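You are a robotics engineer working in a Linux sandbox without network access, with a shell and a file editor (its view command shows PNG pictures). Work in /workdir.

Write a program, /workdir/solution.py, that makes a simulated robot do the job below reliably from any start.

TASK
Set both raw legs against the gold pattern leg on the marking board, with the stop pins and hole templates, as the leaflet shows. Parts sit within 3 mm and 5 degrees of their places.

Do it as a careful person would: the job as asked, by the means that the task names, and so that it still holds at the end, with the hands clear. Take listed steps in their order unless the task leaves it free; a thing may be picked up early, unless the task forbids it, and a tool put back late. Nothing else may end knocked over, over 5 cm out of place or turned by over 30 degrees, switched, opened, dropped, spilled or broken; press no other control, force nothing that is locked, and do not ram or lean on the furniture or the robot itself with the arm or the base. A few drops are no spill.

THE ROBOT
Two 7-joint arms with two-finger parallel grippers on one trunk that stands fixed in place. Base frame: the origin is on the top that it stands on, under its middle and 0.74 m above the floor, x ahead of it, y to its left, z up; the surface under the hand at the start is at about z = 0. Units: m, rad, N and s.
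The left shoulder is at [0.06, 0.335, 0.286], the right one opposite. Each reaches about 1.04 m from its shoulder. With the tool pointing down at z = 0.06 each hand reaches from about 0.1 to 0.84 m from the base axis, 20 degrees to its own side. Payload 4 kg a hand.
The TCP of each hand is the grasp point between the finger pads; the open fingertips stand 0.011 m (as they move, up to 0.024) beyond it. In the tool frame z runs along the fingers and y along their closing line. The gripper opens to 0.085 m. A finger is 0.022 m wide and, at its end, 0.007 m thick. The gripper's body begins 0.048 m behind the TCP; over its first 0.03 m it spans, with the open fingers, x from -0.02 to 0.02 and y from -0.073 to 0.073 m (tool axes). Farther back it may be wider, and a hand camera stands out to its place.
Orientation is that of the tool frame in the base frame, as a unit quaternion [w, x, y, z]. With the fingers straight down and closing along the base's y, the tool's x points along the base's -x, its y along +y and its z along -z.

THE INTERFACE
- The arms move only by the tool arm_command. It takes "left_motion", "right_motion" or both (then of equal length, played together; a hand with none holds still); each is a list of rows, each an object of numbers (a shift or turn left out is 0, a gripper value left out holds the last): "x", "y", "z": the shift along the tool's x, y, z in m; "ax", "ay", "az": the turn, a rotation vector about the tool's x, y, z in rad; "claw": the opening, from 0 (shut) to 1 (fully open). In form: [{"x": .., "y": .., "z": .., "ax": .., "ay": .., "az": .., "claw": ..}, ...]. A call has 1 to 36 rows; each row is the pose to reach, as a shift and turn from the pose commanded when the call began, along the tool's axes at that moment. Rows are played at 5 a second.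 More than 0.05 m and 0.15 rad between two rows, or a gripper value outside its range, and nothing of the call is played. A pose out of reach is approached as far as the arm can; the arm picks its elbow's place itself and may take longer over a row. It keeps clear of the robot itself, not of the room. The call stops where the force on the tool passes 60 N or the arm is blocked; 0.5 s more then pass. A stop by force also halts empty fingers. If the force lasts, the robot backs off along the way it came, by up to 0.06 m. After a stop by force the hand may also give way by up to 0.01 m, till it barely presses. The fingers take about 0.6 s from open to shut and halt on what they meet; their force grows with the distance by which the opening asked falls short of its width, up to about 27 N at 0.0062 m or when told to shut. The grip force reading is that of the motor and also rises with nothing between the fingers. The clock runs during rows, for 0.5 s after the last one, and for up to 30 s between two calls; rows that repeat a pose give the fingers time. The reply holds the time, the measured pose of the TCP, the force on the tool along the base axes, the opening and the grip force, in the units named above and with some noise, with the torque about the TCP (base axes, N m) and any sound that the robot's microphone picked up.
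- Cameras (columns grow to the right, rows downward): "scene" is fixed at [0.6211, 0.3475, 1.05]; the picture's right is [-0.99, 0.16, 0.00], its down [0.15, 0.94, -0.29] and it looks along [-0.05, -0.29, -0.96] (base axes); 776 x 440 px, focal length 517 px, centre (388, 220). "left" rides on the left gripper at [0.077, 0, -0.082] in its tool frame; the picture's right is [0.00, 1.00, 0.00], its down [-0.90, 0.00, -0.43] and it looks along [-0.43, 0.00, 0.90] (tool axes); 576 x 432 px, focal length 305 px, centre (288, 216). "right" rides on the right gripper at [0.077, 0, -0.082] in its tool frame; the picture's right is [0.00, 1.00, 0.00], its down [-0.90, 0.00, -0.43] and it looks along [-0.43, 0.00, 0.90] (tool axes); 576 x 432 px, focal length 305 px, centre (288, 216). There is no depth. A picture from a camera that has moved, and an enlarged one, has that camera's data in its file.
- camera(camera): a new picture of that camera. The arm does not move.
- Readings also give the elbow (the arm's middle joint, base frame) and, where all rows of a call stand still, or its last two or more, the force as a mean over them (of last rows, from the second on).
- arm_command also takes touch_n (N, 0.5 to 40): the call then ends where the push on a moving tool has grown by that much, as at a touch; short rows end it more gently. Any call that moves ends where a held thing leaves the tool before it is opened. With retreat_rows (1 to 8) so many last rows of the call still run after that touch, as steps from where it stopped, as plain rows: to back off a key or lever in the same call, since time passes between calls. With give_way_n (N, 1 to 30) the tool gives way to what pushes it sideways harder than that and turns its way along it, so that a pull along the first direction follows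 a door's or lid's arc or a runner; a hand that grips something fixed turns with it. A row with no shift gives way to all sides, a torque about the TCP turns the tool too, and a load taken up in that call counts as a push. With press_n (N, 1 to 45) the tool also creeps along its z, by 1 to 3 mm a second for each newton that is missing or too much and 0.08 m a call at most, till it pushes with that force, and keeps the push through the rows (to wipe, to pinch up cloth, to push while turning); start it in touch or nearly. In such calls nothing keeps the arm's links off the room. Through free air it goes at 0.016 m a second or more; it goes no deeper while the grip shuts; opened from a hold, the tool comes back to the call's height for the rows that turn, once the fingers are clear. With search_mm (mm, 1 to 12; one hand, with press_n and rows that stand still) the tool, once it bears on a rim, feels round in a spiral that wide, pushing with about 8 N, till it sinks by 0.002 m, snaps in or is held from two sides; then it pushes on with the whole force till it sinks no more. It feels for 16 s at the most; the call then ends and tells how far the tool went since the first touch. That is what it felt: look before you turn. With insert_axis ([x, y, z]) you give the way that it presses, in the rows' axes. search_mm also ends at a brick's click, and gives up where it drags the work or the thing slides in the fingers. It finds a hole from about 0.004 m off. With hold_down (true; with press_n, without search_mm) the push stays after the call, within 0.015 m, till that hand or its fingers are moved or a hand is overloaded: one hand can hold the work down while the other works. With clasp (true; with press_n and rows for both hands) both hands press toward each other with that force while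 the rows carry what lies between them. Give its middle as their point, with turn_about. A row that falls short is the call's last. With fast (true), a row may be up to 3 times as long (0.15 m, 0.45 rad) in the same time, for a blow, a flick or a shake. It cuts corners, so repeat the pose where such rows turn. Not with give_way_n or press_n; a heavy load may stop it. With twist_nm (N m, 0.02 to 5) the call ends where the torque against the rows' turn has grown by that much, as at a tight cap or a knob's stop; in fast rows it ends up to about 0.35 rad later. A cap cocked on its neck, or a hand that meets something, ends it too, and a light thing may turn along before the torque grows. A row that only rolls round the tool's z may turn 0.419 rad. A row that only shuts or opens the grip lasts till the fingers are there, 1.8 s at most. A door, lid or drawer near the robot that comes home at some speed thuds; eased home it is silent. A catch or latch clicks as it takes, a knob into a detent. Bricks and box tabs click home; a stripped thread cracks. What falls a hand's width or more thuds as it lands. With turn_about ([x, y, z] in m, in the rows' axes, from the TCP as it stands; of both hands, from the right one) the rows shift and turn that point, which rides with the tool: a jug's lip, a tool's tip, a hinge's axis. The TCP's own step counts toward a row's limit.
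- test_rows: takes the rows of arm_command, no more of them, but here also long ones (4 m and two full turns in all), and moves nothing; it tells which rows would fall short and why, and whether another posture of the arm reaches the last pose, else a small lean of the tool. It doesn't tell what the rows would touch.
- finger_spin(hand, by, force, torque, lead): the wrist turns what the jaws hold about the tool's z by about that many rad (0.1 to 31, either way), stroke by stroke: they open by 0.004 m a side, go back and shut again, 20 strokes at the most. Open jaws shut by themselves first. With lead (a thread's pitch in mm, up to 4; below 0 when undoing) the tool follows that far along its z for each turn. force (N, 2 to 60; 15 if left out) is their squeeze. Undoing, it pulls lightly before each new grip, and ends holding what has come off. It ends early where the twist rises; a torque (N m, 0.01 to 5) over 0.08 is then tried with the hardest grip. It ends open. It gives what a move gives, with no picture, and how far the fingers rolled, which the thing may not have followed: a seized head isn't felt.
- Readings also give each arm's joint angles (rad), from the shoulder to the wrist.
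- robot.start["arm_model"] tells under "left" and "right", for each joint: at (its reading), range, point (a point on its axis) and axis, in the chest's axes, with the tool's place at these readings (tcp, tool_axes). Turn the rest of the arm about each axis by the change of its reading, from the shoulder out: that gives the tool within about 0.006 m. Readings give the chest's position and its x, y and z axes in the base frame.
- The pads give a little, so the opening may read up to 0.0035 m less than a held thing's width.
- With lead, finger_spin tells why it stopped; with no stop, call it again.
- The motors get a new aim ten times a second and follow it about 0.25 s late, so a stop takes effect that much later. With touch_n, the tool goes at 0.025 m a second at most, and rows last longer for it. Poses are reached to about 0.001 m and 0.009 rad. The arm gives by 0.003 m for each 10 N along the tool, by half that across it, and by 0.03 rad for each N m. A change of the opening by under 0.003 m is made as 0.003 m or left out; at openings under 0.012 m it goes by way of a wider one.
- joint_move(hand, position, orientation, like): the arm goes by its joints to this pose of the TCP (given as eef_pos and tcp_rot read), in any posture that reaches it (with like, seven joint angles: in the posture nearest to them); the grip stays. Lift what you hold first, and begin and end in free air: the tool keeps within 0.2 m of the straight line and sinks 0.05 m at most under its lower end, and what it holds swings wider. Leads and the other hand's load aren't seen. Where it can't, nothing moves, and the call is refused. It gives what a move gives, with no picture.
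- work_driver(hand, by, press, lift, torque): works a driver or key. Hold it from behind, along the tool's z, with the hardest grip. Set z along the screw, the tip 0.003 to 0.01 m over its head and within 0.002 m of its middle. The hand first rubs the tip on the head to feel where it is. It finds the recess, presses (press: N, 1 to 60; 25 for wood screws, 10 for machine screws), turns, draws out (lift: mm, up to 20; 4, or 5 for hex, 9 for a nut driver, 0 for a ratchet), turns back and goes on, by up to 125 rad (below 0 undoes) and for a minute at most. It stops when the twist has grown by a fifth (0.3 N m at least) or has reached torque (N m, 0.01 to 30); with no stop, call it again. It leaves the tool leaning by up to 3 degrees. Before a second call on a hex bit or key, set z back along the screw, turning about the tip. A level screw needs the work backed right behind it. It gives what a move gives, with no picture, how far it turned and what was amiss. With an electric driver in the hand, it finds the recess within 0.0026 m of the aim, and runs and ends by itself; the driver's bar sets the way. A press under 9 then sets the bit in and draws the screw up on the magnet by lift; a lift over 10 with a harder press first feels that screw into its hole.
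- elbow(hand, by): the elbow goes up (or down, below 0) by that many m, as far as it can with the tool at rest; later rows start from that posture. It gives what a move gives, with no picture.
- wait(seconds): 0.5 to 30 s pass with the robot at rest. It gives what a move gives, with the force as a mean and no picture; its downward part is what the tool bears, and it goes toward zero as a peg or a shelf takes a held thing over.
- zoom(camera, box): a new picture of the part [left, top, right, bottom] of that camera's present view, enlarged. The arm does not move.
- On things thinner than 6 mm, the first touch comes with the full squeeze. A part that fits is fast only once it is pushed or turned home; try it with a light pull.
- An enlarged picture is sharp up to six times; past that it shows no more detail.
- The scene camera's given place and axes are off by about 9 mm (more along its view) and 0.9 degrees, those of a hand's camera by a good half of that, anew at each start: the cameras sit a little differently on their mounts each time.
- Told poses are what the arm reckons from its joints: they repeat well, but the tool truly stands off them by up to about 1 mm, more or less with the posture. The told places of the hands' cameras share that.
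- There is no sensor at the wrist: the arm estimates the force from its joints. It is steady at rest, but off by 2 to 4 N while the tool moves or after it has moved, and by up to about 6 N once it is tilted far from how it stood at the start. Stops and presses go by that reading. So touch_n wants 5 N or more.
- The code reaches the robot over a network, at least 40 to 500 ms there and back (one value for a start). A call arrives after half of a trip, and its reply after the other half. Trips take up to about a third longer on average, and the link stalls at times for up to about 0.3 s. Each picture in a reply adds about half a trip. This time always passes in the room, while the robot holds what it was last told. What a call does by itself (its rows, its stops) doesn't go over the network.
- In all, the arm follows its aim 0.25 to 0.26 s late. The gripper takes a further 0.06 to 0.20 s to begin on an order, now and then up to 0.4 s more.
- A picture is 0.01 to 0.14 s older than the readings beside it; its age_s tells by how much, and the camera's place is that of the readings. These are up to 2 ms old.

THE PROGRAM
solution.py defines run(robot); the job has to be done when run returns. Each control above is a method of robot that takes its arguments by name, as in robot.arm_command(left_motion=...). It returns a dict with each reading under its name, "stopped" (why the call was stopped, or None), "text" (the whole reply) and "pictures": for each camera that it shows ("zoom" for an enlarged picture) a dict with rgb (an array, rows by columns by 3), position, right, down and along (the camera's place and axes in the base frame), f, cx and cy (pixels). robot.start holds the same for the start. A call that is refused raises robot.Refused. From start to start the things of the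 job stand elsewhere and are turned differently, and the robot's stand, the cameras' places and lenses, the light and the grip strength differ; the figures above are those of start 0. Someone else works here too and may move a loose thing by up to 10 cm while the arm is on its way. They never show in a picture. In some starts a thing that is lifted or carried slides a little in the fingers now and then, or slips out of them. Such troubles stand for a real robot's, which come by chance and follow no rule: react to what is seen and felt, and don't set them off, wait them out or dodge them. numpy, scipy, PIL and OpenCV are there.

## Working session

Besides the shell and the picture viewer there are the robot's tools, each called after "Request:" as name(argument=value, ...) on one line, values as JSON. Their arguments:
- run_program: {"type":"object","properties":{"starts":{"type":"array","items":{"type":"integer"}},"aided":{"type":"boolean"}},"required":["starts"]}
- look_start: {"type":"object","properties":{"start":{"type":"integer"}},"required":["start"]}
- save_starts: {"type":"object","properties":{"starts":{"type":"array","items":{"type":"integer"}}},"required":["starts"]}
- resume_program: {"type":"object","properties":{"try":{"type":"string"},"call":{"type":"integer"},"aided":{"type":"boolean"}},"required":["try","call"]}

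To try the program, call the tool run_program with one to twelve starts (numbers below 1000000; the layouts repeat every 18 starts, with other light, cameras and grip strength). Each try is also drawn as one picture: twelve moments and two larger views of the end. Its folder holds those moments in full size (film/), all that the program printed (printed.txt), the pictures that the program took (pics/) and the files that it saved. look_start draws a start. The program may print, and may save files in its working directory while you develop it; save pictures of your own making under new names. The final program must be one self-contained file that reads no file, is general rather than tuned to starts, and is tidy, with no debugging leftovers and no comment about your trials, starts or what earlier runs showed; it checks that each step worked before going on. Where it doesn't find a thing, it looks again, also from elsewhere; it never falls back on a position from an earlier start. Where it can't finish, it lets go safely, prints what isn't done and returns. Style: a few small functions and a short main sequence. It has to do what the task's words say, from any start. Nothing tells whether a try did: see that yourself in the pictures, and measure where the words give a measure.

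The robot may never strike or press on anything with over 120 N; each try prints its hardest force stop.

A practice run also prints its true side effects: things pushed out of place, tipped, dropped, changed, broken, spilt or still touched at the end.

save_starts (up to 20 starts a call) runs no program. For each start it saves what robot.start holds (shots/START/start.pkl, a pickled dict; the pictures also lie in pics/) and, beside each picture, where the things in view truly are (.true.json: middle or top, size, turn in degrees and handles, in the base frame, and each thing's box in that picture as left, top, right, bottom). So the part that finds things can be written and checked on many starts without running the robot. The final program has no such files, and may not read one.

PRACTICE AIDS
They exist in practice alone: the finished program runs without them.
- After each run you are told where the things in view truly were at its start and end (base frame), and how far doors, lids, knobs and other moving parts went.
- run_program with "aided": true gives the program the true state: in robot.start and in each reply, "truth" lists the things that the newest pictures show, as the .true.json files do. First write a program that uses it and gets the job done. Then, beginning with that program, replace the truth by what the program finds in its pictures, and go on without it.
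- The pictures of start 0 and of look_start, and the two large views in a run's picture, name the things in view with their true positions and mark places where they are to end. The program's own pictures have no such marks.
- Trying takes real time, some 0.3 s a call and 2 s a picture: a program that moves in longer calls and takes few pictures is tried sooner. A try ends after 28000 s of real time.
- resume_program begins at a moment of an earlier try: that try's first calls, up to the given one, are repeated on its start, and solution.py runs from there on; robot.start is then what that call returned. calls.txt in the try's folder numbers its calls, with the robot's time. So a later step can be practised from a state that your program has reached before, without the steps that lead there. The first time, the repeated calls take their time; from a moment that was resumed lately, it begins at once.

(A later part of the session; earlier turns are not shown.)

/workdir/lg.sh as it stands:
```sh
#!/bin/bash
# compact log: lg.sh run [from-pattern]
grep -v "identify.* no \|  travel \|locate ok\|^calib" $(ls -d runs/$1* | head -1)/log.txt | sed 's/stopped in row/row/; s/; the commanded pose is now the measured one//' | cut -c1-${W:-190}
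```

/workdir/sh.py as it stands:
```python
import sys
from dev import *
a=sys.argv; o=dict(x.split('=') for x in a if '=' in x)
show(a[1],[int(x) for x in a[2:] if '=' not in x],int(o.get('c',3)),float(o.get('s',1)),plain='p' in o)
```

```bash
cd /workdir && W=210 ./lg.sh 032_start87 | grep -v "SWING off\|SEAT.*YES" | sed -n '/CHOOSE left raw/,/CHOOSE left stop/p' | head -150
```

```text
CHOOSE left raw leg direct left raw leg [339.9  20.6  88.9] yaw 77.4 tilt 0.0 cost 5.2 tilt 15/15 w16 cpu 0.1
      #241 [ 60.  640.4 435.8] F [1.5, -1.5, -1.4] gap 25.9 
      #253 [374.2  -3.9 200.9] F [0.7, -1.9, -0.7] gap 25.9 
      #256 [373.5 -13.5 167.5] F [1.2, -2.2, -0.2] gap 25.9 
      #257 [373.7 -13.5 167.5] F [1.7, -2.5, 0.2] gap 15.8 
    lifted [374.  -13.5 199.6] drag 0 F [0.8, -1.3, -10.3]
      #259 [ 354.4 -118.3  214.5] F [2.4, -2.0, -1.5] gap 0.0 STOP row 6 (left hand): the held thing left the tool
  !! travel the raw leg slipped out of the fingers 
  !! insert the raw leg slipped out of the fingers 
Trying again: the raw leg slipped out of the fingers
      #260 [ 354.3 -118.3  214.3] F [2.0, -1.8, -1.4] gap 25.9 
SEAT left raw leg NO None p92:0 p93:0.13
SEAT left raw leg NO None p101:0 p102:0.16
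    identify raw leg [563. -34.  15.] p109/111 OK raw leg [547.3 -78.2  88.9] yaw -89.7 tilt 0.0[FALSE err [230.  62.  -4.] y85 t52] [0.63 0.59 0.56 0.56]
CHOOSE left raw leg direct left raw leg [414.1 194.   88.9] yaw 73.6 tilt 0.0 cost 6.0 tilt 15/15 w16 cpu 0.2
      #333 [ 420.2 -133.8  320.8] F [0.5, -2.4, -0.1] gap 25.9 
      #339 [450.  164.6 200.7] F [2.3, -1.0, -0.6] gap 25.9 
      #342 [447.1 155.7 167.8] F [2.6, -0.5, -1.6] gap 25.9 
      #343 [447.5 155.6 168. ] F [3.4, -0.7, -1.6] gap 15.8 
    lifted [447.2 156.  200. ] drag 0 F [1.3, -0.6, -8.6]
      SHORT #347 [0.012 0.044] j [1.011, 0.639, -0.042, 1.304, -0.113, 1.016, 0.579] model [-1.04  0.62  0.    1.32 -0.15  0.97  0.6 ] time: 668.9 left_eef_pos: [0.3326, -0.206, 0.2085] left_tcp_rot: [0.082, 0.
  !! travel the arm did not get there 
  !! insert the arm did not get there 
Trying again: the arm did not get there
      #348 [ 332.6 -206.   208.5] F [-1.2, 16.6, -10.0] gap 15.8 
      SHORT #349 [0.01  0.035] j [0.461, 0.499, -0.286, 1.628, -0.173, 0.988, 1.607] model [-0.65  0.48  0.    1.62 -0.3   1.06  1.73] time: 673.6 left_eef_pos: [0.383, -0.0261, 0.2] left_tcp_rot: [-0.118, -0.4
    sight FAILED [0. 0. 0.] mm [-0. -0. -0.] deg to go [ -0.8   1.2 -30.8] mm [ 0.4  0.3 -0.1] deg p118:0.44 [FALSE err [ 2. 12. 22.] y73 t5]
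      #353 [446.7 155.4 186.9] F [2.5, -1.9, -5.9] gap 15.8 STOP row 5 (left hand): the force on the tool changed by as much as was asked; the commanded pose now lies on the row's line, as far along as the tool
      #354 [447.5 155.5 186.8] F [2.1, -1.7, -6.2] gap 15.8 STOP row 4 (left hand): the force on the tool changed by as much as was asked; the commanded pose now lies on the row's line, as far along as the tool
      #355 [447.4 155.3 186.8] F [0.9, -1.6, -0.2] gap 25.6 
SEAT gold pattern leg NO None p119:0 p120:0.21
SEAT gold pattern leg NO None p121:0 p122:0.27
SEAT gold pattern leg NO None p123:0 p124:0.17
SEAT gold pattern leg NO None p125:0 p126:0.16
SEAT gold pattern leg NO None p127:0 p128:0.14
    identify raw leg [413. 191.  15.] p129/130 OK raw leg [415.2 189.4  88.9] yaw 73.3 tilt 0.0[TRUE err [-1.  0. -0.] y73 t0] [0.69 0.69 0.51 0.48]
SEAT gold pattern leg NO None p135:0 p136:0.00
SEAT gold pattern leg NO None p137:0 p138:0.23
SEAT gold pattern leg NO None p141:0 p142:0.10
SEAT gold pattern leg NO None p143:0 p144:0.20
SEAT gold pattern leg NO None p146:0 p147:0.27
    identify gold pattern leg [ 305. -269.   31.] p146/148 OK gold pattern leg [ 297.5 -259.4  110.9] yaw 169.8 tilt 8.4[TRUE err [-2. -1. -0.] y169 t8] [0.9 0.9 0.9 0.9]
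CHOOSE gold pattern leg direct left gold pattern leg [ 297.7 -259.5  111.5] yaw 169.7 tilt 8.4 cost 4.0 tilt 23/15 w16 cpu 0.1
      #522 [ 60.2 639.8 435.7] F [0.5, -1.5, -0.8] gap 25.6 
      #537 [ 348.5 -206.1  221.1] F [0.6, -0.9, -1.4] gap 25.6 
      #540 [ 346.6 -213.2  204.5] F [0.8, -0.4, 0.0] gap 25.6 
      #541 [ 345.2 -220.2  189.4] F [0.7, -1.7, 0.2] gap 25.6 
      #542 [ 345.6 -220.1  189.7] F [2.2, -0.6, 0.9] gap 15.8 
    lifted [ 345.7 -220.   221.5] drag 0 F [2.1, -2.0, -8.8]
    sight FAILED [0. 0. 0.] mm [ 0. -0. -0.] deg to go [  0.2   1.3 -31.4] mm [ 0.2  0.  -0.2] deg p155:0.54 [FALSE err [ -2. -11.   7.] y-180 t10]
  !! insert the gold pattern leg does not sit in the fingers as it should p155:0.54
Trying again: the gold pattern leg does not sit in the fingers as it should
      #547 [ 339.4 -258.6  220.3] F [1.4, -2.3, -8.9] gap 15.8 
    sight FAILED [0. 0. 0.] mm [-0.  0. -0.] deg to go [  0.4  -0.9 -31.8] mm [-0.2 -0.   0.2] deg p157:0.47 [FALSE err [ -3. -10.   8.] y170 t2]
      #551 [ 345.6 -221.6  204.8] F [0.7, -2.0, -6.7] gap 15.8 STOP row 7 (left hand): the force on the tool changed by as much as was asked; the commanded pose now lies on the row's line, as far along as the t
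      #552 [ 344.6 -221.5  204. ] F [0.8, -2.0, -5.4] gap 15.8 STOP row 5 (left hand): the force on the tool changed by as much as was asked; the commanded pose now lies on the row's line, as far along as the t
      #553 [ 345.8 -222.   204.6] F [1.9, -3.1, -0.6] gap 25.6 
    identify gold pattern leg [ 312. -235.   31.] p158/159 OK gold pattern leg [ 303.  -244.9  104.9] yaw 172.3 tilt 0.0[TRUE err [-1. -2. -0.] y172 t0] [0.83 0.83 0.83 0.82]
CHOOSE gold pattern leg direct left gold pattern leg [ 302.6 -244.8  105.6] yaw 172.4 tilt 0.1 cost 3.0 tilt 0/0 w16 cpu 0.0
      #582 [ 60.5 639.8 435.7] F [1.5, 0.0, -0.8] gap 25.6 
      #596 [ 342.4 -208.1  221. ] F [1.0, -2.0, -0.3] gap 25.6 
      #599 [ 342.2 -208.2  203.5] F [-0.3, -2.1, -1.2] gap 25.6 
      #600 [ 342.2 -207.5  185.5] F [1.4, -0.9, 0.2] gap 25.6 
      #601 [ 342.2 -207.6  185.6] F [0.0, -2.6, 0.1] gap 15.8 
    lifted [ 343.  -207.4  217.1] drag 0 F [0.6, -1.4, -9.6]
    sight load [ 0.8  1.4 -0.3] mm [ 0.3 -0.3  0. ] deg to go [  0.6  -1.4 -31. ] mm [-0.1  0.1  0.3] deg p166:0.89 [TRUE err [-1. -0. -0.] y180 t0]
      #606 [ 332.7 -250.1  203. ] F [-0.5, -0.8, -9.8] gap 15.8 
    sight load [-0.   0.1  0.1] mm [-0.   0.2  0.1] deg to go [  0.1  -2.4 -16.8] mm [-0.3 -0.  -0.2] deg p168:0.88 [TRUE err [-1.  1. -0.] y-180 t0]
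      #609 [ 332.8 -249.8  199. ] F [-0.9, -0.1, -9.0] gap 15.8 
      #610 [ 332.8 -249.8  199.1] F [-1.0, -0.1, -9.0] gap 15.8 
      #611 [ 332.8 -249.9  185.7] F [2.7, -2.2, -1.1] gap 15.8 
    sight load [-0.8 -0.3 -0.1] mm [-0.1  0.4  0. ] deg to go [-0.   0.6  0.7] mm [ 0.1 -0.2 -0.2] deg p170:0.86 [TRUE err [-1.  0. -1.] y-180 t0]
      #614 [ 332.3 -249.7  185.7] F [0.3, -2.5, -0.9] gap 25.6 
CHOOSE left raw leg direct left raw leg [411.8 188.8  88.9] yaw 74.1 tilt 0.0 cost 5.9 tilt 15/15 w16 cpu 0.2
      #622 [ 419.7 -134.7  320.2] F [-0.5, -2.6, 0.3] gap 25.6 
      #628 [447.2 160.2 201.2] F [0.1, -0.9, -0.1] gap 25.6 
      #631 [446.4 155.8 184.2] F [-1.3, -1.1, -0.9] gap 25.6 
      #632 [444.9 151.7 167.6] F [0.7, -1.7, -0.2] gap 25.6 
      #633 [445.4 151.6 167.8] F [2.5, -1.6, -0.2] gap 15.8 
    lifted [445.9 152.1 199.5] drag 0 F [1.2, -0.9, -9.6]
    sight load [ -9.2 -10.4   4.5] mm [-2.2  3.   0.3] deg to go [ 18.2  -0.1 -38.4] mm [ 1.7 -3.4 -0.5] deg p179:0.49 [FALSE err [ -5. -44. -48.] y93 t55]
      #639 [ 332.4 -215.7  215.7] F [-1.0, 1.6, -4.5] gap 15.8 STOP row 5 (left hand): the force on the tool changed by as much as was asked; the commanded pose now lies on the row's line, as far along as the t
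    sight load [ 2.3  1.  -1.9] mm [-1.3 -0.8 -0.1] deg to go [ 10.   -0.3 -33.7] mm [ 2.6 -0.9 -0.3] deg p181:0.49 [FALSE err [ -2. -40. -51.] y94 t55]
      #642 [ 332.9 -215.9  214. ] F [-1.1, 1.4, -5.0] gap 15.8 STOP row 6 (left hand): the force on the tool changed by as much as was asked; the commanded pose now lies on the row's line, as far along as the t
      #643 [ 334.5 -215.5  213.6] F [-1.7, 0.3, -5.7] gap 15.8 STOP row 5 (left hand): the force on the tool changed by as much as was asked; the commanded pose now lies on the row's line, as far along as the t
      #644 [ 333.9 -215.6  212.9] F [-2.5, 0.9, -4.4] gap 15.8 STOP row 6 (left hand): the force on the tool changed by as much as was asked; the commanded pose now lies on the row's line, as far along as the t
      #645 [ 335.2 -216.3  213.2] F [-2.3, 0.3, -3.8] gap 15.8 STOP row 4 (left hand): the force on the tool changed by as much as was asked; the commanded pose now lies on the row's line, as far along as the t
    sight FAILED [0. 0. 0.] mm [-0. -0. -0.] deg to go [  5.6  -7.4 -32. ] mm [-0.1 -0.3 -0.4] deg p183:0.43 [FALSE err [ -2. -38. -51.] y94 t56]
  !! insert the left raw leg does not sit in the fingers as it should p183:0.43
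Trying again: the left raw leg does not sit in the fingers as it should
      #648 [ 335.2 -216.6  212.9] F [-2.1, 0.3, -4.8] gap 15.8 
    sight load [ 3.8 -3.3 -1.2] mm [-1.7 -1.2  0.3] deg to go [ -3.9   2.9 -31.4] mm [ 1.5  1.3 -0.4] deg p185:0.50 [FALSE err [-3.  0. 11.] y73 t4]
      #653 [445.3 148.4 175. ] F [0.6, -3.1, -1.9] gap 15.8 
      #654 [445.  148.  173.8] F [-0.2, -1.7, -4.9] gap 15.8 STOP row 4 (left hand): the force on the tool changed by as much as was asked; the commanded pose now lies on the row's line, as far along as the too
      #655 [445.4 148.6 173.9] F [-0.4, -2.3, 0.5] gap 25.6 
    identify raw leg [421. 195.  15.] p188/189 OK raw leg [415.5 192.8  88.9] yaw 72.3 tilt 0.0[TRUE err [-2.  1. -0.] y73 t0] [0.76 0.76 0.76 0.74]
CHOOSE left raw leg direct right raw leg [547.3 -78.2  88.9] yaw -89.7 tilt 0.0 cost 6.1 tilt 15/15 w16 cpu 0.7
      #681 [  59.9 -639.6  435.8] F [-0.7, -0.3, -0.5] gap 25.6 
    locate LOST raw leg [547.3 -78.2  88.9] yaw -89.7 tilt 0.0 [0. 0. 0.] mm [ 0. -0. -0.] deg p191:0.07 p192:0.20 [FALSE err [203. 128.  25.] y-17 t90]
  !! take the raw leg is not where it was p191:0.07 p192:0.20
Trying again: the raw leg is not where it was
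      #692 [507.5 -66.7 224.8] F [-2.8, -0.5, 0.0] gap 25.6 
SEAT far raw leg NO None p195:0 p196:0.00
    identify raw leg [ 349. -153.   31.] p195/197 OK raw leg [ 344.  -208.3   63.8] yaw 93.1 tilt 90.0[TRUE err [ 0. -2. -0.] y-17 t90] [0.75 0.75 0.67 0.67]
CHOOSE left raw leg direct left raw leg [415.5 192.8  88.9] yaw 72.3 tilt 0.0 cost 6.5 tilt 15/15 w16 cpu 1.4
      #717 [ 59.7 639.6 435.5] F [-0.4, -0.9, 1.0] gap 25.6 
      #727 [448.3 162.7 201.2] F [0.1, -1.7, 1.4] gap 25.6 
      #730 [447.6 158.1 184.1] F [0.3, -1.8, 0.4] gap 25.6 
      #731 [445.7 154.5 167. ] F [-0.1, -1.4, 0.5] gap 25.6 
      #732 [446.2 154.4 167. ] F [2.4, -2.2, 0.7] gap 15.8 
    lifted [446.  154.2 199.3] drag 0 F [0.4, -2.9, -8.6]
    sight load [ 0.6 -6.4 -2.6] mm [-2.5 -0.2 -0.1] deg to go [  5.3  -1.  -28.1] mm [2.4 0.5 0. ] deg p204:0.83 [TRUE err [-1.  1. -1.] y90 t3]
      #739 [ 336.6 -217.8  201.7] F [1.2, 0.1, -6.9] gap 15.8 
    sight load [-0.  -0.4  0.2] mm [ 0.  -0.   0.1] deg to go [  4.3  -4.4 -17.8] mm [ 0.2 -0.5  0.1] deg p206:0.83 [TRUE err [-2.  0. -1.] y90 t0]
      #742 [ 335.4 -217.2  197.6] F [1.0, -1.7, -7.4] gap 15.8 
      #743 [ 339.7 -219.7  196.4] F [-0.4, -1.9, -8.2] gap 15.8 
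      #744 [ 339.  -220.7  183.4] F [2.3, -4.1, -1.3] gap 15.8 
    sight load [ 0.5  0.  -0.4] mm [ 0.1 -0.  -0.3] deg to go [ 0.2 -0.2  1.5] mm [-0.2 -0.   0.3] deg p208:0.80 [TRUE err [-1. -0. -1.] y90 t0]
      #747 [ 339.  -220.7  183.4] F [0.1, -1.7, -0.3] gap 25.6 
CHOOSE far raw leg detour to raw leg [293.6  47.4  47.8] yaw -51.4 tilt 90.0 left raw leg [ 343.  -207.3   63.7] yaw 42.7 tilt 89.7 cost 54.2 tilt 0/0 w16 cpu 0.9
      #772 [ 59.8 639.2 435.7] F [0.2, -1.7, 0.8] gap 25.6 
      #784 [ 394.1 -131.9  138.1] F [-0.3, -0.7, 0.1] gap 25.6 
      #787 [ 394.1 -130.8  120. ] F [-0.3, -1.2, 0.0] gap 25.6 
      #788 [ 393.4 -132.1  102.2] F [0.3, -1.0, -0.3] gap 25.6 
      #789 [ 393.5 -132.   102.5] F [0.9, 0.0, 1.5] gap 15.8 
    lifted [ 394.  -131.3  133.9] drag 0 F [0.2, -1.1, -8.2]
    sight load [-1.6  1.8 -1.3] mm [-1.  -0.1  0.5] deg to go [  1.9  -2.3 -31.2] mm [ 1.1  0.3 -0.7] deg p217:0.69 [TRUE err [-1.  1. -3.] y119 t91]
      #797 [314.2 -42.9  97. ] F [0.9, -1.3, -7.1] gap 15.8 
      #798 [314.1 -43.1  86.7] F [0.4, -1.1, -5.9] gap 15.8 STOP row 9 (left hand): the force on the tool changed by as much as was asked; the commanded pose now lies on the row's line, as far along as the tool
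      #799 [314.1 -43.2  86.7] F [1.4, -2.0, 0.1] gap 25.6 
    identify raw leg [254.  35.  15.] p222/225 OK raw leg [293.3  46.3  48.6] yaw -58.8 tilt 88.9[TRUE err [-2.  1.  1.] y-124 t90] [0.71 0.52 0.52 0.42]
CHOOSE far raw leg detour to raw leg [374.7 153.6  88.9] yaw -36.2 tilt 0.0 right raw leg [293.3  46.3  48.6] yaw -58.8 tilt 88.9 cost 35.1 tilt 44/45 w16 cpu 2.8
      #831 [  60.4 -640.   435.5] F [-1.2, -0.2, -2.1] gap 25.6 
      #845 [254.3  30.4  50.7] F [-2.9, -0.2, 0.7] gap 25.6 
      #848 [261.   21.   37.7] F [-2.7, 1.0, -1.2] gap 25.6 
      #849 [270.1  10.2  25.5] F [-3.1, -0.8, 0.0] gap 25.6 
      #850 [270.1  11.   25.7] F [-2.0, 0.3, -0.1] gap 15.8 
    lifted [269.6  10.3  57.3] drag 0 F [-3.8, -1.9, -8.0]
    sight load [-1.3  0.4  0.2] mm [0.7 0.9 0.1] deg to go [  1.2   0.1 -31.4] mm [-0.4 -0.7 -0.2] deg p232:0.89 [TRUE err [-2. -0.  0.] y-36 t1]
      #857 [335.3 135.3  86. ] F [-0.9, 1.1, -7.5] gap 15.8 
      #858 [335.7 135.   77.8] F [-2.1, 1.2, -5.8] gap 15.8 STOP row 9 (right hand): the force on the tool changed by as much as was asked; the commanded pose now lies on the row's line, as far along as the too
      #859 [334.6 135.1  77.9] F [-1.4, 0.0, -1.5] gap 25.6 
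    identify raw leg [372. 160.  15.] p238/239 OK raw leg [375.9 155.   88.9] yaw -35.8 tilt 0.0[TRUE err [-1.  0. -0.] y-36 t0] [0.83 0.83 0.83 0.81]
CHOOSE far raw leg direct right raw leg [374.9 155.   88.9] yaw -35.9 tilt 0.0 cost 6.7 tilt 15/15 w16 cpu 0.1
      #904 [  60.3 -639.8  435.9] F [-3.0, -1.6, -2.6] gap 25.6 
      #916 [331.9 161.7 201.4] F [-0.4, -0.4, 0.9] gap 25.6 
      #919 [329.3 157.6 184.3] F [-1.4, 1.4, -0.6] gap 25.6 
      #920 [326.9 154.3 167.5] F [0.6, 2.3, 0.8] gap 25.6 
      #921 [327.  154.3 168. ] F [0.9, 0.4, 1.2] gap 15.8 
    lifted [327.  154.4 198.7] drag 0 F [-0.7, 0.0, -11.1]
```

```bash
cd /workdir && grep -n "" runs/032_start87/log.txt | sed -n '/#260/,/#333/p' | cut -c1-200 | grep -v "SWING"; python3 sh.py 032_start87 90 100 105 109 110 111
```

```text
138:      #260 [ 354.3 -118.3  214.3] F [2.0, -1.8, -1.4] gap 25.9 
139:  travel left [304. -31. 321.] tilt 30 elbow 7 j [ 0.6  0.  -0.2  1.9 -0.4  0.8  0.9] t 491.8 call 263 cpu 0.0
140:  travel left [ 333. -188.  333.] tilt 30 elbow 12 j [ 0.9  0.3 -0.1  1.5 -0.2  0.8  0.5] t 495.1 call 265 cpu 0.0
141:SEAT gold pattern leg YES [-0.  -0.4 -0. ] mm [-0.1  0.2 -0.1] deg p90:0 p91:0.82
144:  travel left [ 60. 640. 436.] tilt 0 elbow 6 j [-1.4 -0.   0.2  1.5  0.   1.7 -0. ] t 515.7 call 276 cpu 0.3
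145:  travel right [ 378. -200.  348.] tilt 0 elbow 9 j [ 0.3  0.1 -0.1  1.6  0.   1.4 -1.4] t 529.3 call 282 cpu 0.2
146:    locate ok stop pin [ 242.4 -437.9   28. ] yaw 10.4 tilt 0.0 [ 0.7  0.2 -0. ] mm [ 0.   0.  -0.5] deg p92:0.77 [TRUE err [-1. -2. -0.] y-98 t0]
147:    locate ok stop pin [ 192.1 -307.2    8. ] yaw 89.2 tilt 90.0 [ 0.4 -0.4 -0. ] mm [-0.   0.   0.9] deg p92:0.73 [TRUE err [ 0. -1. -0.] y175 t90]
148:    locate ok pin block [ 163.3 -395.6   11. ] yaw -91.8 tilt 0.0 [ 0.9  0.8 -0. ] mm [0. 0. 0.] deg p92:0.86 [TRUE err [-1. -2. -0.] y-92 t0]
149:SEAT left raw leg NO None p92:0 p93:0.13
150:    identify raw leg [321. -74.  15.] p92/94 no [0.55 0.48 0.48 0.44]
151:    identify raw leg [ 348. -335.   31.] p92/95 no [0.3  0.18 0.13 0.13]
152:    identify raw leg [ 497. -233.   15.] p92/96 no [0.4  0.31 0.25 0.24]
153:  travel right [194. -46. 348.] tilt 0 elbow 6 j [ 1.   0.  -0.2  1.7  0.   1.4  1.7] t 552.0 call 292 cpu 0.1
154:    locate ok raw leg [415.9 192.5  88.9] yaw 72.5 tilt 0.0 [-0.2 -0.1 -0. ] mm [0.  0.  0.5] deg p97:0.74 [TRUE err [-2. -1. -0.] y72 t0]
155:    locate ok stop pin [ 243.3 -437.5   28. ] yaw 8.8 tilt 0.0 [ 0.9  0.4 -0. ] mm [-0.  -0.  -1.6] deg p97:0.87 [TRUE err [ 0. -1. -0.] y-98 t0]
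156:    locate ok stop pin [ 191.3 -307.     8. ] yaw 86.7 tilt 90.0 [-0.8  0.2 -0. ] mm [ 0.  -0.  -2.3] deg p97:0.78 [TRUE err [-1. -1. -0.] y175 t90]
157:    locate ok pin block [ 163.9 -395.4   11. ] yaw -91.3 tilt 0.0 [ 0.6  0.2 -0. ] mm [-0.  -0.   0.5] deg p97:0.83 
158:    identify raw leg [414. 186.  15.] p97/98 no [0.73 0.73 0.72 0.7 ]
159:    identify raw leg [ 497. -177.   15.] p97/99 no [0.07 0.06 0.   0.  ]
160:    identify raw leg [ 246. -344.   31.] p97/100 no [0.12 0.11 0.1  0.09]
161:  travel right [ 379. -201.  348.] tilt 0 elbow 5 j [ 0.4  0.1  0.   1.6  0.   1.4 -1.4] t 573.8 call 301 cpu 0.1
162:    locate ok stop pin [ 242.3 -437.7   28. ] yaw 8.7 tilt 0.0 [-1.  -0.2  0. ] mm [ 0. -0. -0.] deg p101:0.79 [TRUE err [-1. -2. -0.] y-98 t0]
163:    locate ok stop pin [ 191.9 -307.1    8. ] yaw 89.5 tilt 90.0 [ 0.6 -0.  -0. ] mm [-0.   0.   2.3] deg p101:0.73 [TRUE err [-0. -1. -0.] y175 t90]
164:    locate ok pin block [ 163.1 -395.4   11. ] yaw -91.8 tilt 0.0 [-0.8 -0.  -0. ] mm [-0.   0.  -0.5] deg p101:0.86 [TRUE err [-1. -1. -0.] y-92 t0]
165:SEAT left raw leg NO None p101:0 p102:0.16
166:    identify raw leg [321. -74.  15.] p101/103 no [0.48 0.48 0.37 0.36]
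167:    identify raw leg [ 497. -233.   15.] p101/104 no [0.32 0.32 0.32 0.26]
168:  travel right [ 570. -246.  331.] tilt 15 elbow 7 j [ 0.2  0.3 -0.   1.4  0.1  1.1 -0.2] t 585.5 call 307 cpu 0.0
169:    locate ok leaflet [ 596.4 -244.3  132.5] yaw -0.6 tilt 0.0 [ 0.1 -1.6  0. ] mm [-0.  0.  0.] deg p105:0.57 [TRUE err [ 0. -2. -0.] y-90 t0]
170:    locate ok hole template [ 466.5 -538.1   11. ] yaw 125.0 tilt 0.0 [ 2.5  0.1 -0. ] mm [-0.   0.  -0.3] deg p105:0.84 [TRUE err [ 1. -1. -0.] y124 t0]
171:    locate ok hole template [ 467.2 -643.    11. ] yaw -111.6 tilt 0.0 [ 1.  -0.2 -0. ] mm [-0.   0.  -0.2] deg p105:0.89 [TRUE err [ 0. -2. -0.] y-112 t0]
172:    identify raw leg [ 484. -231.   15.] p105/106 no [0. 0. 0. 0.]
173:  travel right [ 280. -436.  348.] tilt 0 elbow 9 j [-0.4 -0.2  0.1  1.9  0.   1.4  2.5] t 599.5 call 312 cpu 0.1
174:    locate ok stop pin [ 241.8 -437.5   28. ] yaw 8.7 tilt 0.0 [-0.5  0.2 -0. ] mm [-0. -0.  0.] deg p107:0.80 [TRUE err [-1. -1. -0.] y-98 t0]
175:    locate ok pin block [ 162.2 -396.3   11. ] yaw -91.9 tilt 0.0 [-0.9 -0.9 -0. ] mm [-0.   0.  -0.1] deg p107:0.90 [TRUE err [-2. -2. -0.] y-92 t0]
176:    identify raw leg [ 500. -234.   15.] p107/108 no [0.26 0.08 0.08 0.08]
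178:  travel right [  60. -640.  436.] tilt 0 elbow 7 j [-1.2 -0.   0.3  1.5  0.   1.7 -0. ] t 615.4 call 319 cpu 0.1
179:  travel left [441. 135. 347.] tilt 0 elbow 7 j [ 0.5  0.3 -0.   1.4  0.   1.5 -1.2] t 628.7 call 325 cpu 0.2
180:    locate ok raw leg [415.6 195.   88.9] yaw 72.9 tilt 0.0 [-0.3  2.5 -0. ] mm [0.  0.  0.4] deg p109:0.82 [TRUE err [-2.  1. -0.] y72 t0]
181:    identify raw leg [423. 190.  15.] p109/110 no [0.74 0.73 0.73 0.72]
182:    identify raw leg [563. -34.  15.] p109/111 OK raw leg [547.3 -78.2  88.9] yaw -89.7 tilt 0.0[FALSE err [230.  62.  -4.] y85 t52] [0.63 0.59 0.56 0.56]
183:  travel left [ 420. -134.  320.] tilt 30 elbow 7 j [ 1.1  0.5 -0.   1.3  0.5  1.2 -1.3] t 639.2 call 331 cpu 0.0
184:    locate ok raw leg [414.1 194.   88.9] yaw 73.6 tilt 0.0 [-1.4 -1.1 -0. ] mm [-0.   0.   0.7] deg p112:0.69 [TRUE err [-4. -0. -0.] y72 t0]
185:CHOOSE left raw leg direct left raw leg [414.1 194.   88.9] yaw 73.6 tilt 0.0 cost 6.0 tilt 15/15 w16 cpu 0.2
186:      #333 [ 420.2 -133.8  320.8] F [0.5, -2.4, -0.1] gap 25.9 
```

View /workdir/v/a.png

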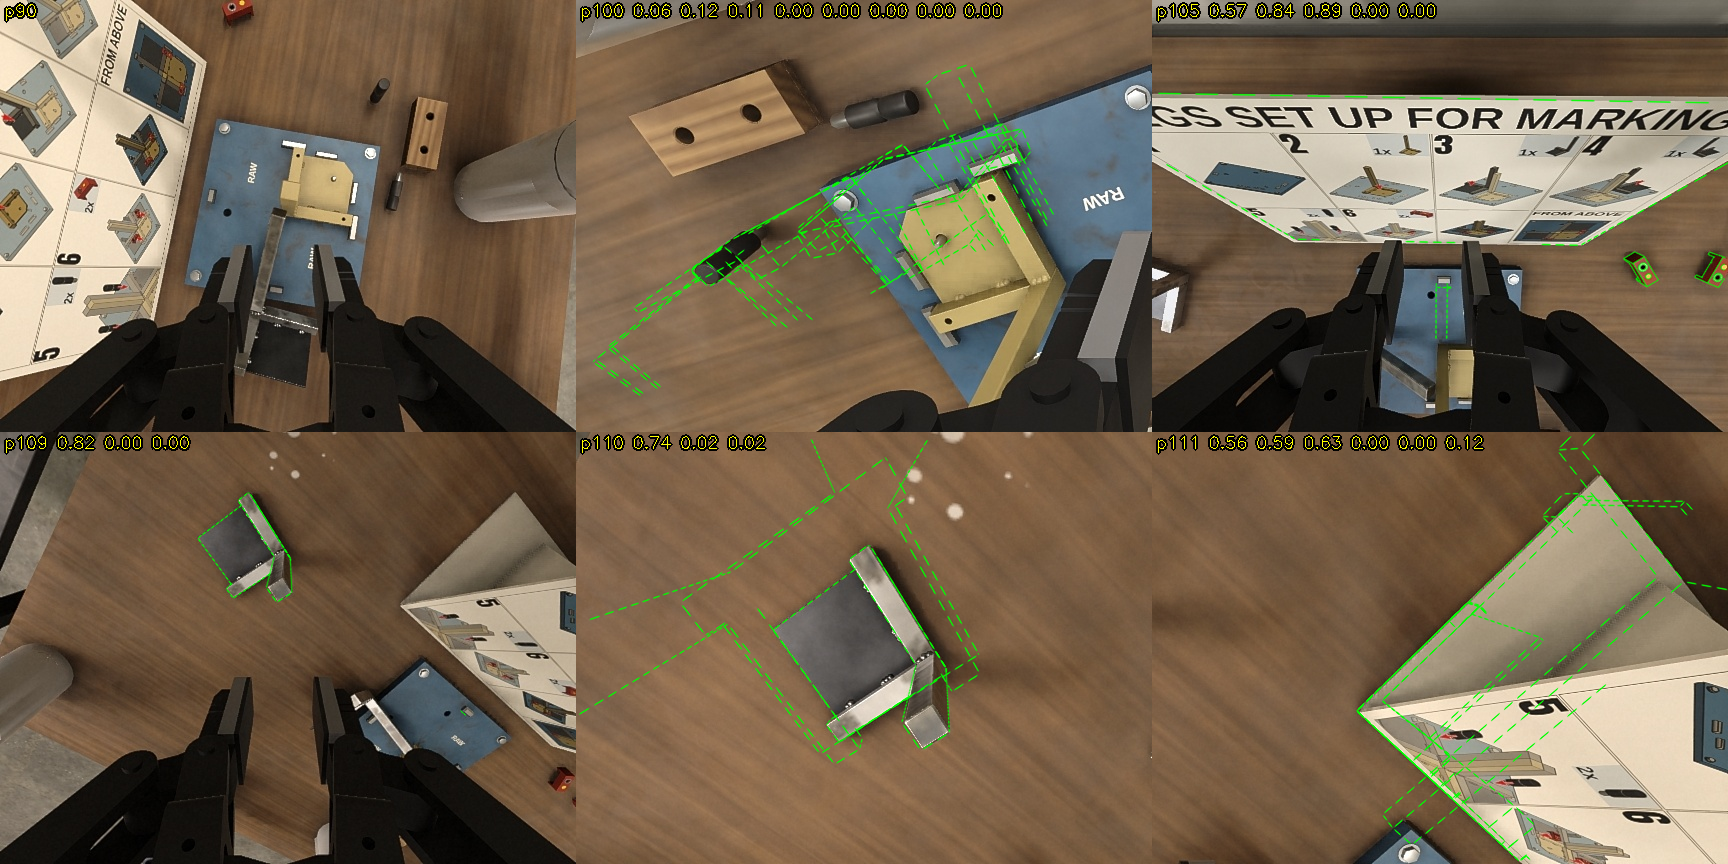

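```bash
cd /workdir && cat idev.py; W=210 ./lg.sh 032_start85 | grep -v "SWING off\|SEAT.*YES" | grep -B7 -A8 "!! take the fingers missed\|!! travel the arm did not" | cut -c1-210;  W=210 ./lg.sh 032_start92 | grep -v "SWING off\|SEAT.*YES" | grep -B7 -A4 "!! take the fingers missed\|!! choose";  W=210 ./lg.sh 032_start86 | grep -v "SWING off\|SEAT.*YES" | grep -B3 -A4 "!! choose"
```

```text
from seats import *
import inspect as _i
def variant(name):
    src=_i.getsource(lib.search)
    if name=='sight':
        src=src.replace("at = shifted(at, (spot - apply(at, shape.balance)[0]) * (1, 1, 0))","c=apply(at, shape.balance)[0]; at = shifted(at, spot + (view.eye-spot)*(c[2]-spot[2])/(view.eye[2]-spot[2]) - c)")
    d=dict(vars(lib)); exec(src,d); return d['search']
V={n:variant(n) for n in ('old','sight')}
class Arm0:
    def __init__(s,v): s.v=v
    def close_up(s,*a): return s.v
out=[]
for d in sorted(glob.glob('runs/02[678]_*'))[int(sys.argv[1])::2]:
    run=os.path.basename(d)
    for l in open(d+'/log.txt'):
        m=re.match(r' +identify (.*?) \[([^\]]*)\] p(\d+)/(\d+)',l)
        if not m or m[1] in ('marking board',): continue
        kind=KINDS[m[1]]; spot=np.array(m[2].split(),float)/1000; n=int(m[4])
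        if kind is PIN and spot[2]>0.028 and spot[2]<0.0305: continue
        v,th=rec(run,n); b=bench_at(th); b.thorough=False
        T=[t for t in load('%s/p%03d.pk'%(d,n))['truth'] or [] if t['name']==kind.name and 'centre' in t]
        T=[t for t in T if all(norm(o.middle-t['centre'])>0.012 for o in th if o.kind is kind)]
        px=[norm(v.pixels(np.array(t['centre'])*(1,1,.6))-v.pixels(spot))/v.scale(spot) for t in T]
        there=bool(px) and min(px)<kind.shape.radius*0.8
        r={}
        for name,f in V.items():
            lib.search=f; x=b.identify(Arm0(v),v,kind,spot,kind.rests)
            r[name]='none' if x is None else 'true' if T and min(norm(x.middle-t['centre']) for t in T)<(0.012 if kind is not LEAFLET else .03) else 'false'
        out.append((run,n,kind.name,there,r))
pickle.dump(out,open('idev%s.pk'%sys.argv[1],'wb'))
      #305 [368.6  57.5 199.2] F [-0.2, 1.3, -0.5] gap 25.9 
    identify raw leg [ 556. -104.   15.] p92/94 OK raw leg [596.6 -92.5  47.8] yaw -18.9 tilt 90.0[FALSE err [ 260. -127.  -41.] y-123 t0] [0.62 0.44 0.35 0.06]
CHOOSE far raw leg detour to raw leg [377.5 136.4  47.8] yaw -47.9 tilt 90.0 left raw leg [596.6 -92.5  47.8] yaw -18.9 tilt 90.0 cost 55.2 tilt 20/20 w16 cpu 0.9
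      #328 [ 59.7 640.2 435.9] F [0.9, 0.6, -1.4] gap 25.9 
      #345 [ 542.8 -174.6  119.9] F [0.4, -0.9, 0.4] gap 25.9 
      #348 [ 554.  -174.2   87.4] F [1.0, 0.8, 0.6] gap 25.9 
      #349 [ 554.  -174.2   87.5] F [1.0, 0.9, 0.6] gap 0.0 
  !! take the fingers missed the raw leg p98:0.46 p99:0.35
Trying again: the fingers missed the raw leg
      #350 [ 554.  -174.2   87.5] F [1.0, 0.8, 0.6] gap 25.9 
    identify raw leg [342.  44.  15.] p107/109 OK raw leg [334.9  33.9  88.9] yaw -123.4 tilt 0.0[TRUE err [-2. -1. -0.] y-123 t0] [0.74 0.74 0.74 0.68]
CHOOSE far raw leg direct left raw leg [335.5  35.5  88.9] yaw -123.0 tilt 0.0 cost 6.4 tilt 0/0 w16 cpu 0.5
      #403 [282.5 -62.1 320.9] F [3.4, 0.7, -2.2] gap 25.9 
      #408 [328.9  87.9 205.2] F [0.0, 1.1, -1.4] gap 25.9 
      #411 [329.   88.3 188.1] F [0.9, 1.5, 0.4] gap 25.9 
      #412 [329.5  87.5 169.6] F [0.0, -0.2, 0.5] gap 25.9 
--
Trying again: the hole template slipped out of the fingers
      #639 [ 278.5 -159.8   91.2] F [-0.5, 1.6, -0.3] gap 52.8 
    identify hole template [ 282. -131.   27.] p173/174 OK hole template [ 288.9 -138.9   27. ] yaw -132.4 tilt 0.0[TRUE err [-1.  1. -3.] y-133 t0] [0.92 0.92 0.92 0.92]
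CHOOSE near hole template detour to hole template [396.   38.2  11. ] yaw -122.0 tilt 0.0 right hole template [ 290.9 -139.1   27.9] yaw -132.3 tilt 0.3 cost 19.9 tilt 15/15 w18 cpu 4.3
      #671 [ 262.5 -119.6  320.5] F [1.1, 1.6, 0.8] gap 27.5 
      SHORT #677 [0.017 0.106] j [3.056, -0.988, 1.656, 1.918, 0.785, 1.473, 0.019] model [ 0.8   0.47  0.    1.92 -0.05  1.04 -0.97] time: 1218.6 left_eef_pos: [0.0602, 0.6407, 0.4355] left_tcp_rot: [0.0, 0.70
    REFUSED row 1 steps farther than a row can; nothing moved
  !! travel the arm did not get there 
Trying again: the arm did not get there
CHOOSE near hole template direct left hole template [ 289.9 -139.9   28.3] yaw -132.4 tilt 1.3 cost 6.3 tilt 29/30 w42 cpu 0.1
      #688 [ 60.3 640.6 435.5] F [-1.2, 1.1, -1.5] gap 52.8 
      #704 [ 272.5 -156.5   78. ] F [-0.5, 1.7, -0.2] gap 52.8 
      #707 [ 279.3 -149.9   62.5] F [0.4, 0.6, 2.1] gap 52.8 
      #708 [ 284.  -143.7   47.7] F [0.0, 0.4, -0.3] gap 52.8 
      #709 [ 283.9 -143.9   47.9] F [0.1, 0.5, -0.5] gap 41.6 
    lifted [ 284.3 -144.1   79.4] drag 0 F [1.0, 0.3, -2.6]
      #235 [ 290.4 -171.1  182.8] F [-0.5, 0.1, 1.8] gap 25.5 
CHOOSE far raw leg direct right raw leg [248.1 251.6  88.9] yaw 74.4 tilt 0.0 cost 6.9 tilt 15/15 w16 cpu 0.4
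      #251 [  59.8 -640.3  435.6] F [1.2, 0.7, -0.3] gap 25.5 
      #265 [256.8 208.7 201. ] F [0.3, 3.2, 1.2] gap 25.5 
      #268 [261.5 207.8 184.3] F [-0.2, 1.8, 1.1] gap 25.5 
      #269 [265.7 205.5 167.5] F [0.6, 3.2, 1.1] gap 25.5 
      #270 [265.7 205.5 167.5] F [0.7, 3.1, 1.1] gap 0.0 
  !! take the fingers missed the raw leg p83:0.48 p84:0.48
Trying again: the fingers missed the raw leg
      #271 [265.6 205.6 167.5] F [0.6, 3.1, 1.1] gap 25.8 
    identify raw leg [265. 239.  15.] p88/89 OK raw leg [264.8 245.9  88.9] yaw 74.1 tilt 0.0[TRUE err [-0. -1. -0.] y74 t0] [0.82 0.82 0.82 0.8 ]
CHOOSE far raw leg direct left raw leg [263.4 245.2  88.9] yaw 74.4 tilt 0.0 cost 7.9 tilt 0/0 w16 cpu 0.3
--
    sight load [-0.1  0.6  0.2] mm [-0.1  0.  -0. ] deg to go [ -3.2  -0.7 -22.4] mm [ 0.1 -0.2 -0.1] deg p111:0.71 [TRUE err [1. 1. 0.] y43 t1]
      #364 [ 312.7 -111.9   80.4] F [0.0, -0.2, -0.1] gap 16.0 
      #365 [ 310.  -112.1   80.1] F [-0.1, 0.7, -1.9] gap 16.0 
      #366 [ 309.5 -112.    62.6] F [-0.1, -0.5, 10.8] gap 16.0 
    sight load [ 0.1 -0.6  0.9] mm [-1.5  1.2 -0.1] deg to go [-0.7  0.5 -1.1] mm [ 1.6 -1.3 -0.1] deg p113:0.68 [TRUE err [2. 2. 2.] y43 t1]
      #369 [ 309.4 -112.    62.6] F [1.0, 0.3, 0.0] gap 25.5 
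    locate LOST pin block [ 231.  -428.5   11. ] yaw -89.6 tilt 0.0 [0. 0. 0.] mm [-0.  0.  0.] deg p116:0.26 [TRUE err [ 1.  1. -0.] y-90 t0]
  !! choose no stop pin can be brought to its place 
Trying again: no stop pin can be brought to its place
SEAT far stop pin NO None p121:0 p122:0.20
    identify stop pin [ 152. -441.   15.] p125/128 OK stop pin [ 179.6 -426.    27.1] yaw 18.3 tilt 1.3[TRUE err [-0. -0. -1.] y-127 t0] [0.69 0.54 0.53 0.53]
CHOOSE far stop pin direct left stop pin [ 179.6 -426.    27.1] yaw 18.3 tilt 1.3 cost 4.6 tilt 29/30 w16 cpu 0.3
      #323 [358.7 -63.8  63.2] F [-3.1, 2.8, 11.4] gap 15.6 
    sight load [-0.2  0.3  1.2] mm [-0.6  0.8  0.1] deg to go [-0.3  0.  -1.9] mm [ 0.8 -0.8 -0. ] deg p108:0.68 [TRUE err [2. 2. 2.] y123 t2]
      #326 [358.9 -63.6  63.1] F [0.1, 1.4, 1.7] gap 25.6 
  !! choose no stop pin can be brought to its place 
Trying again: no stop pin can be brought to its place
    identify stop pin [ 173. -378.   30.] p116/118 OK stop pin [ 170.4 -390.    36. ] yaw -2.9 tilt 0.0[TRUE err [-2.  0.  0.] y-104 t0] [0.69 0.69 0.69 0.69]
CHOOSE far stop pin direct left stop pin [ 170.4 -390.    36. ] yaw -2.9 tilt 0.0 cost 4.6 tilt 15/15 w16 cpu 0.3
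      #363 [ 59.8 640.  436. ] F [0.4, 0.5, -0.6] gap 25.6 
```

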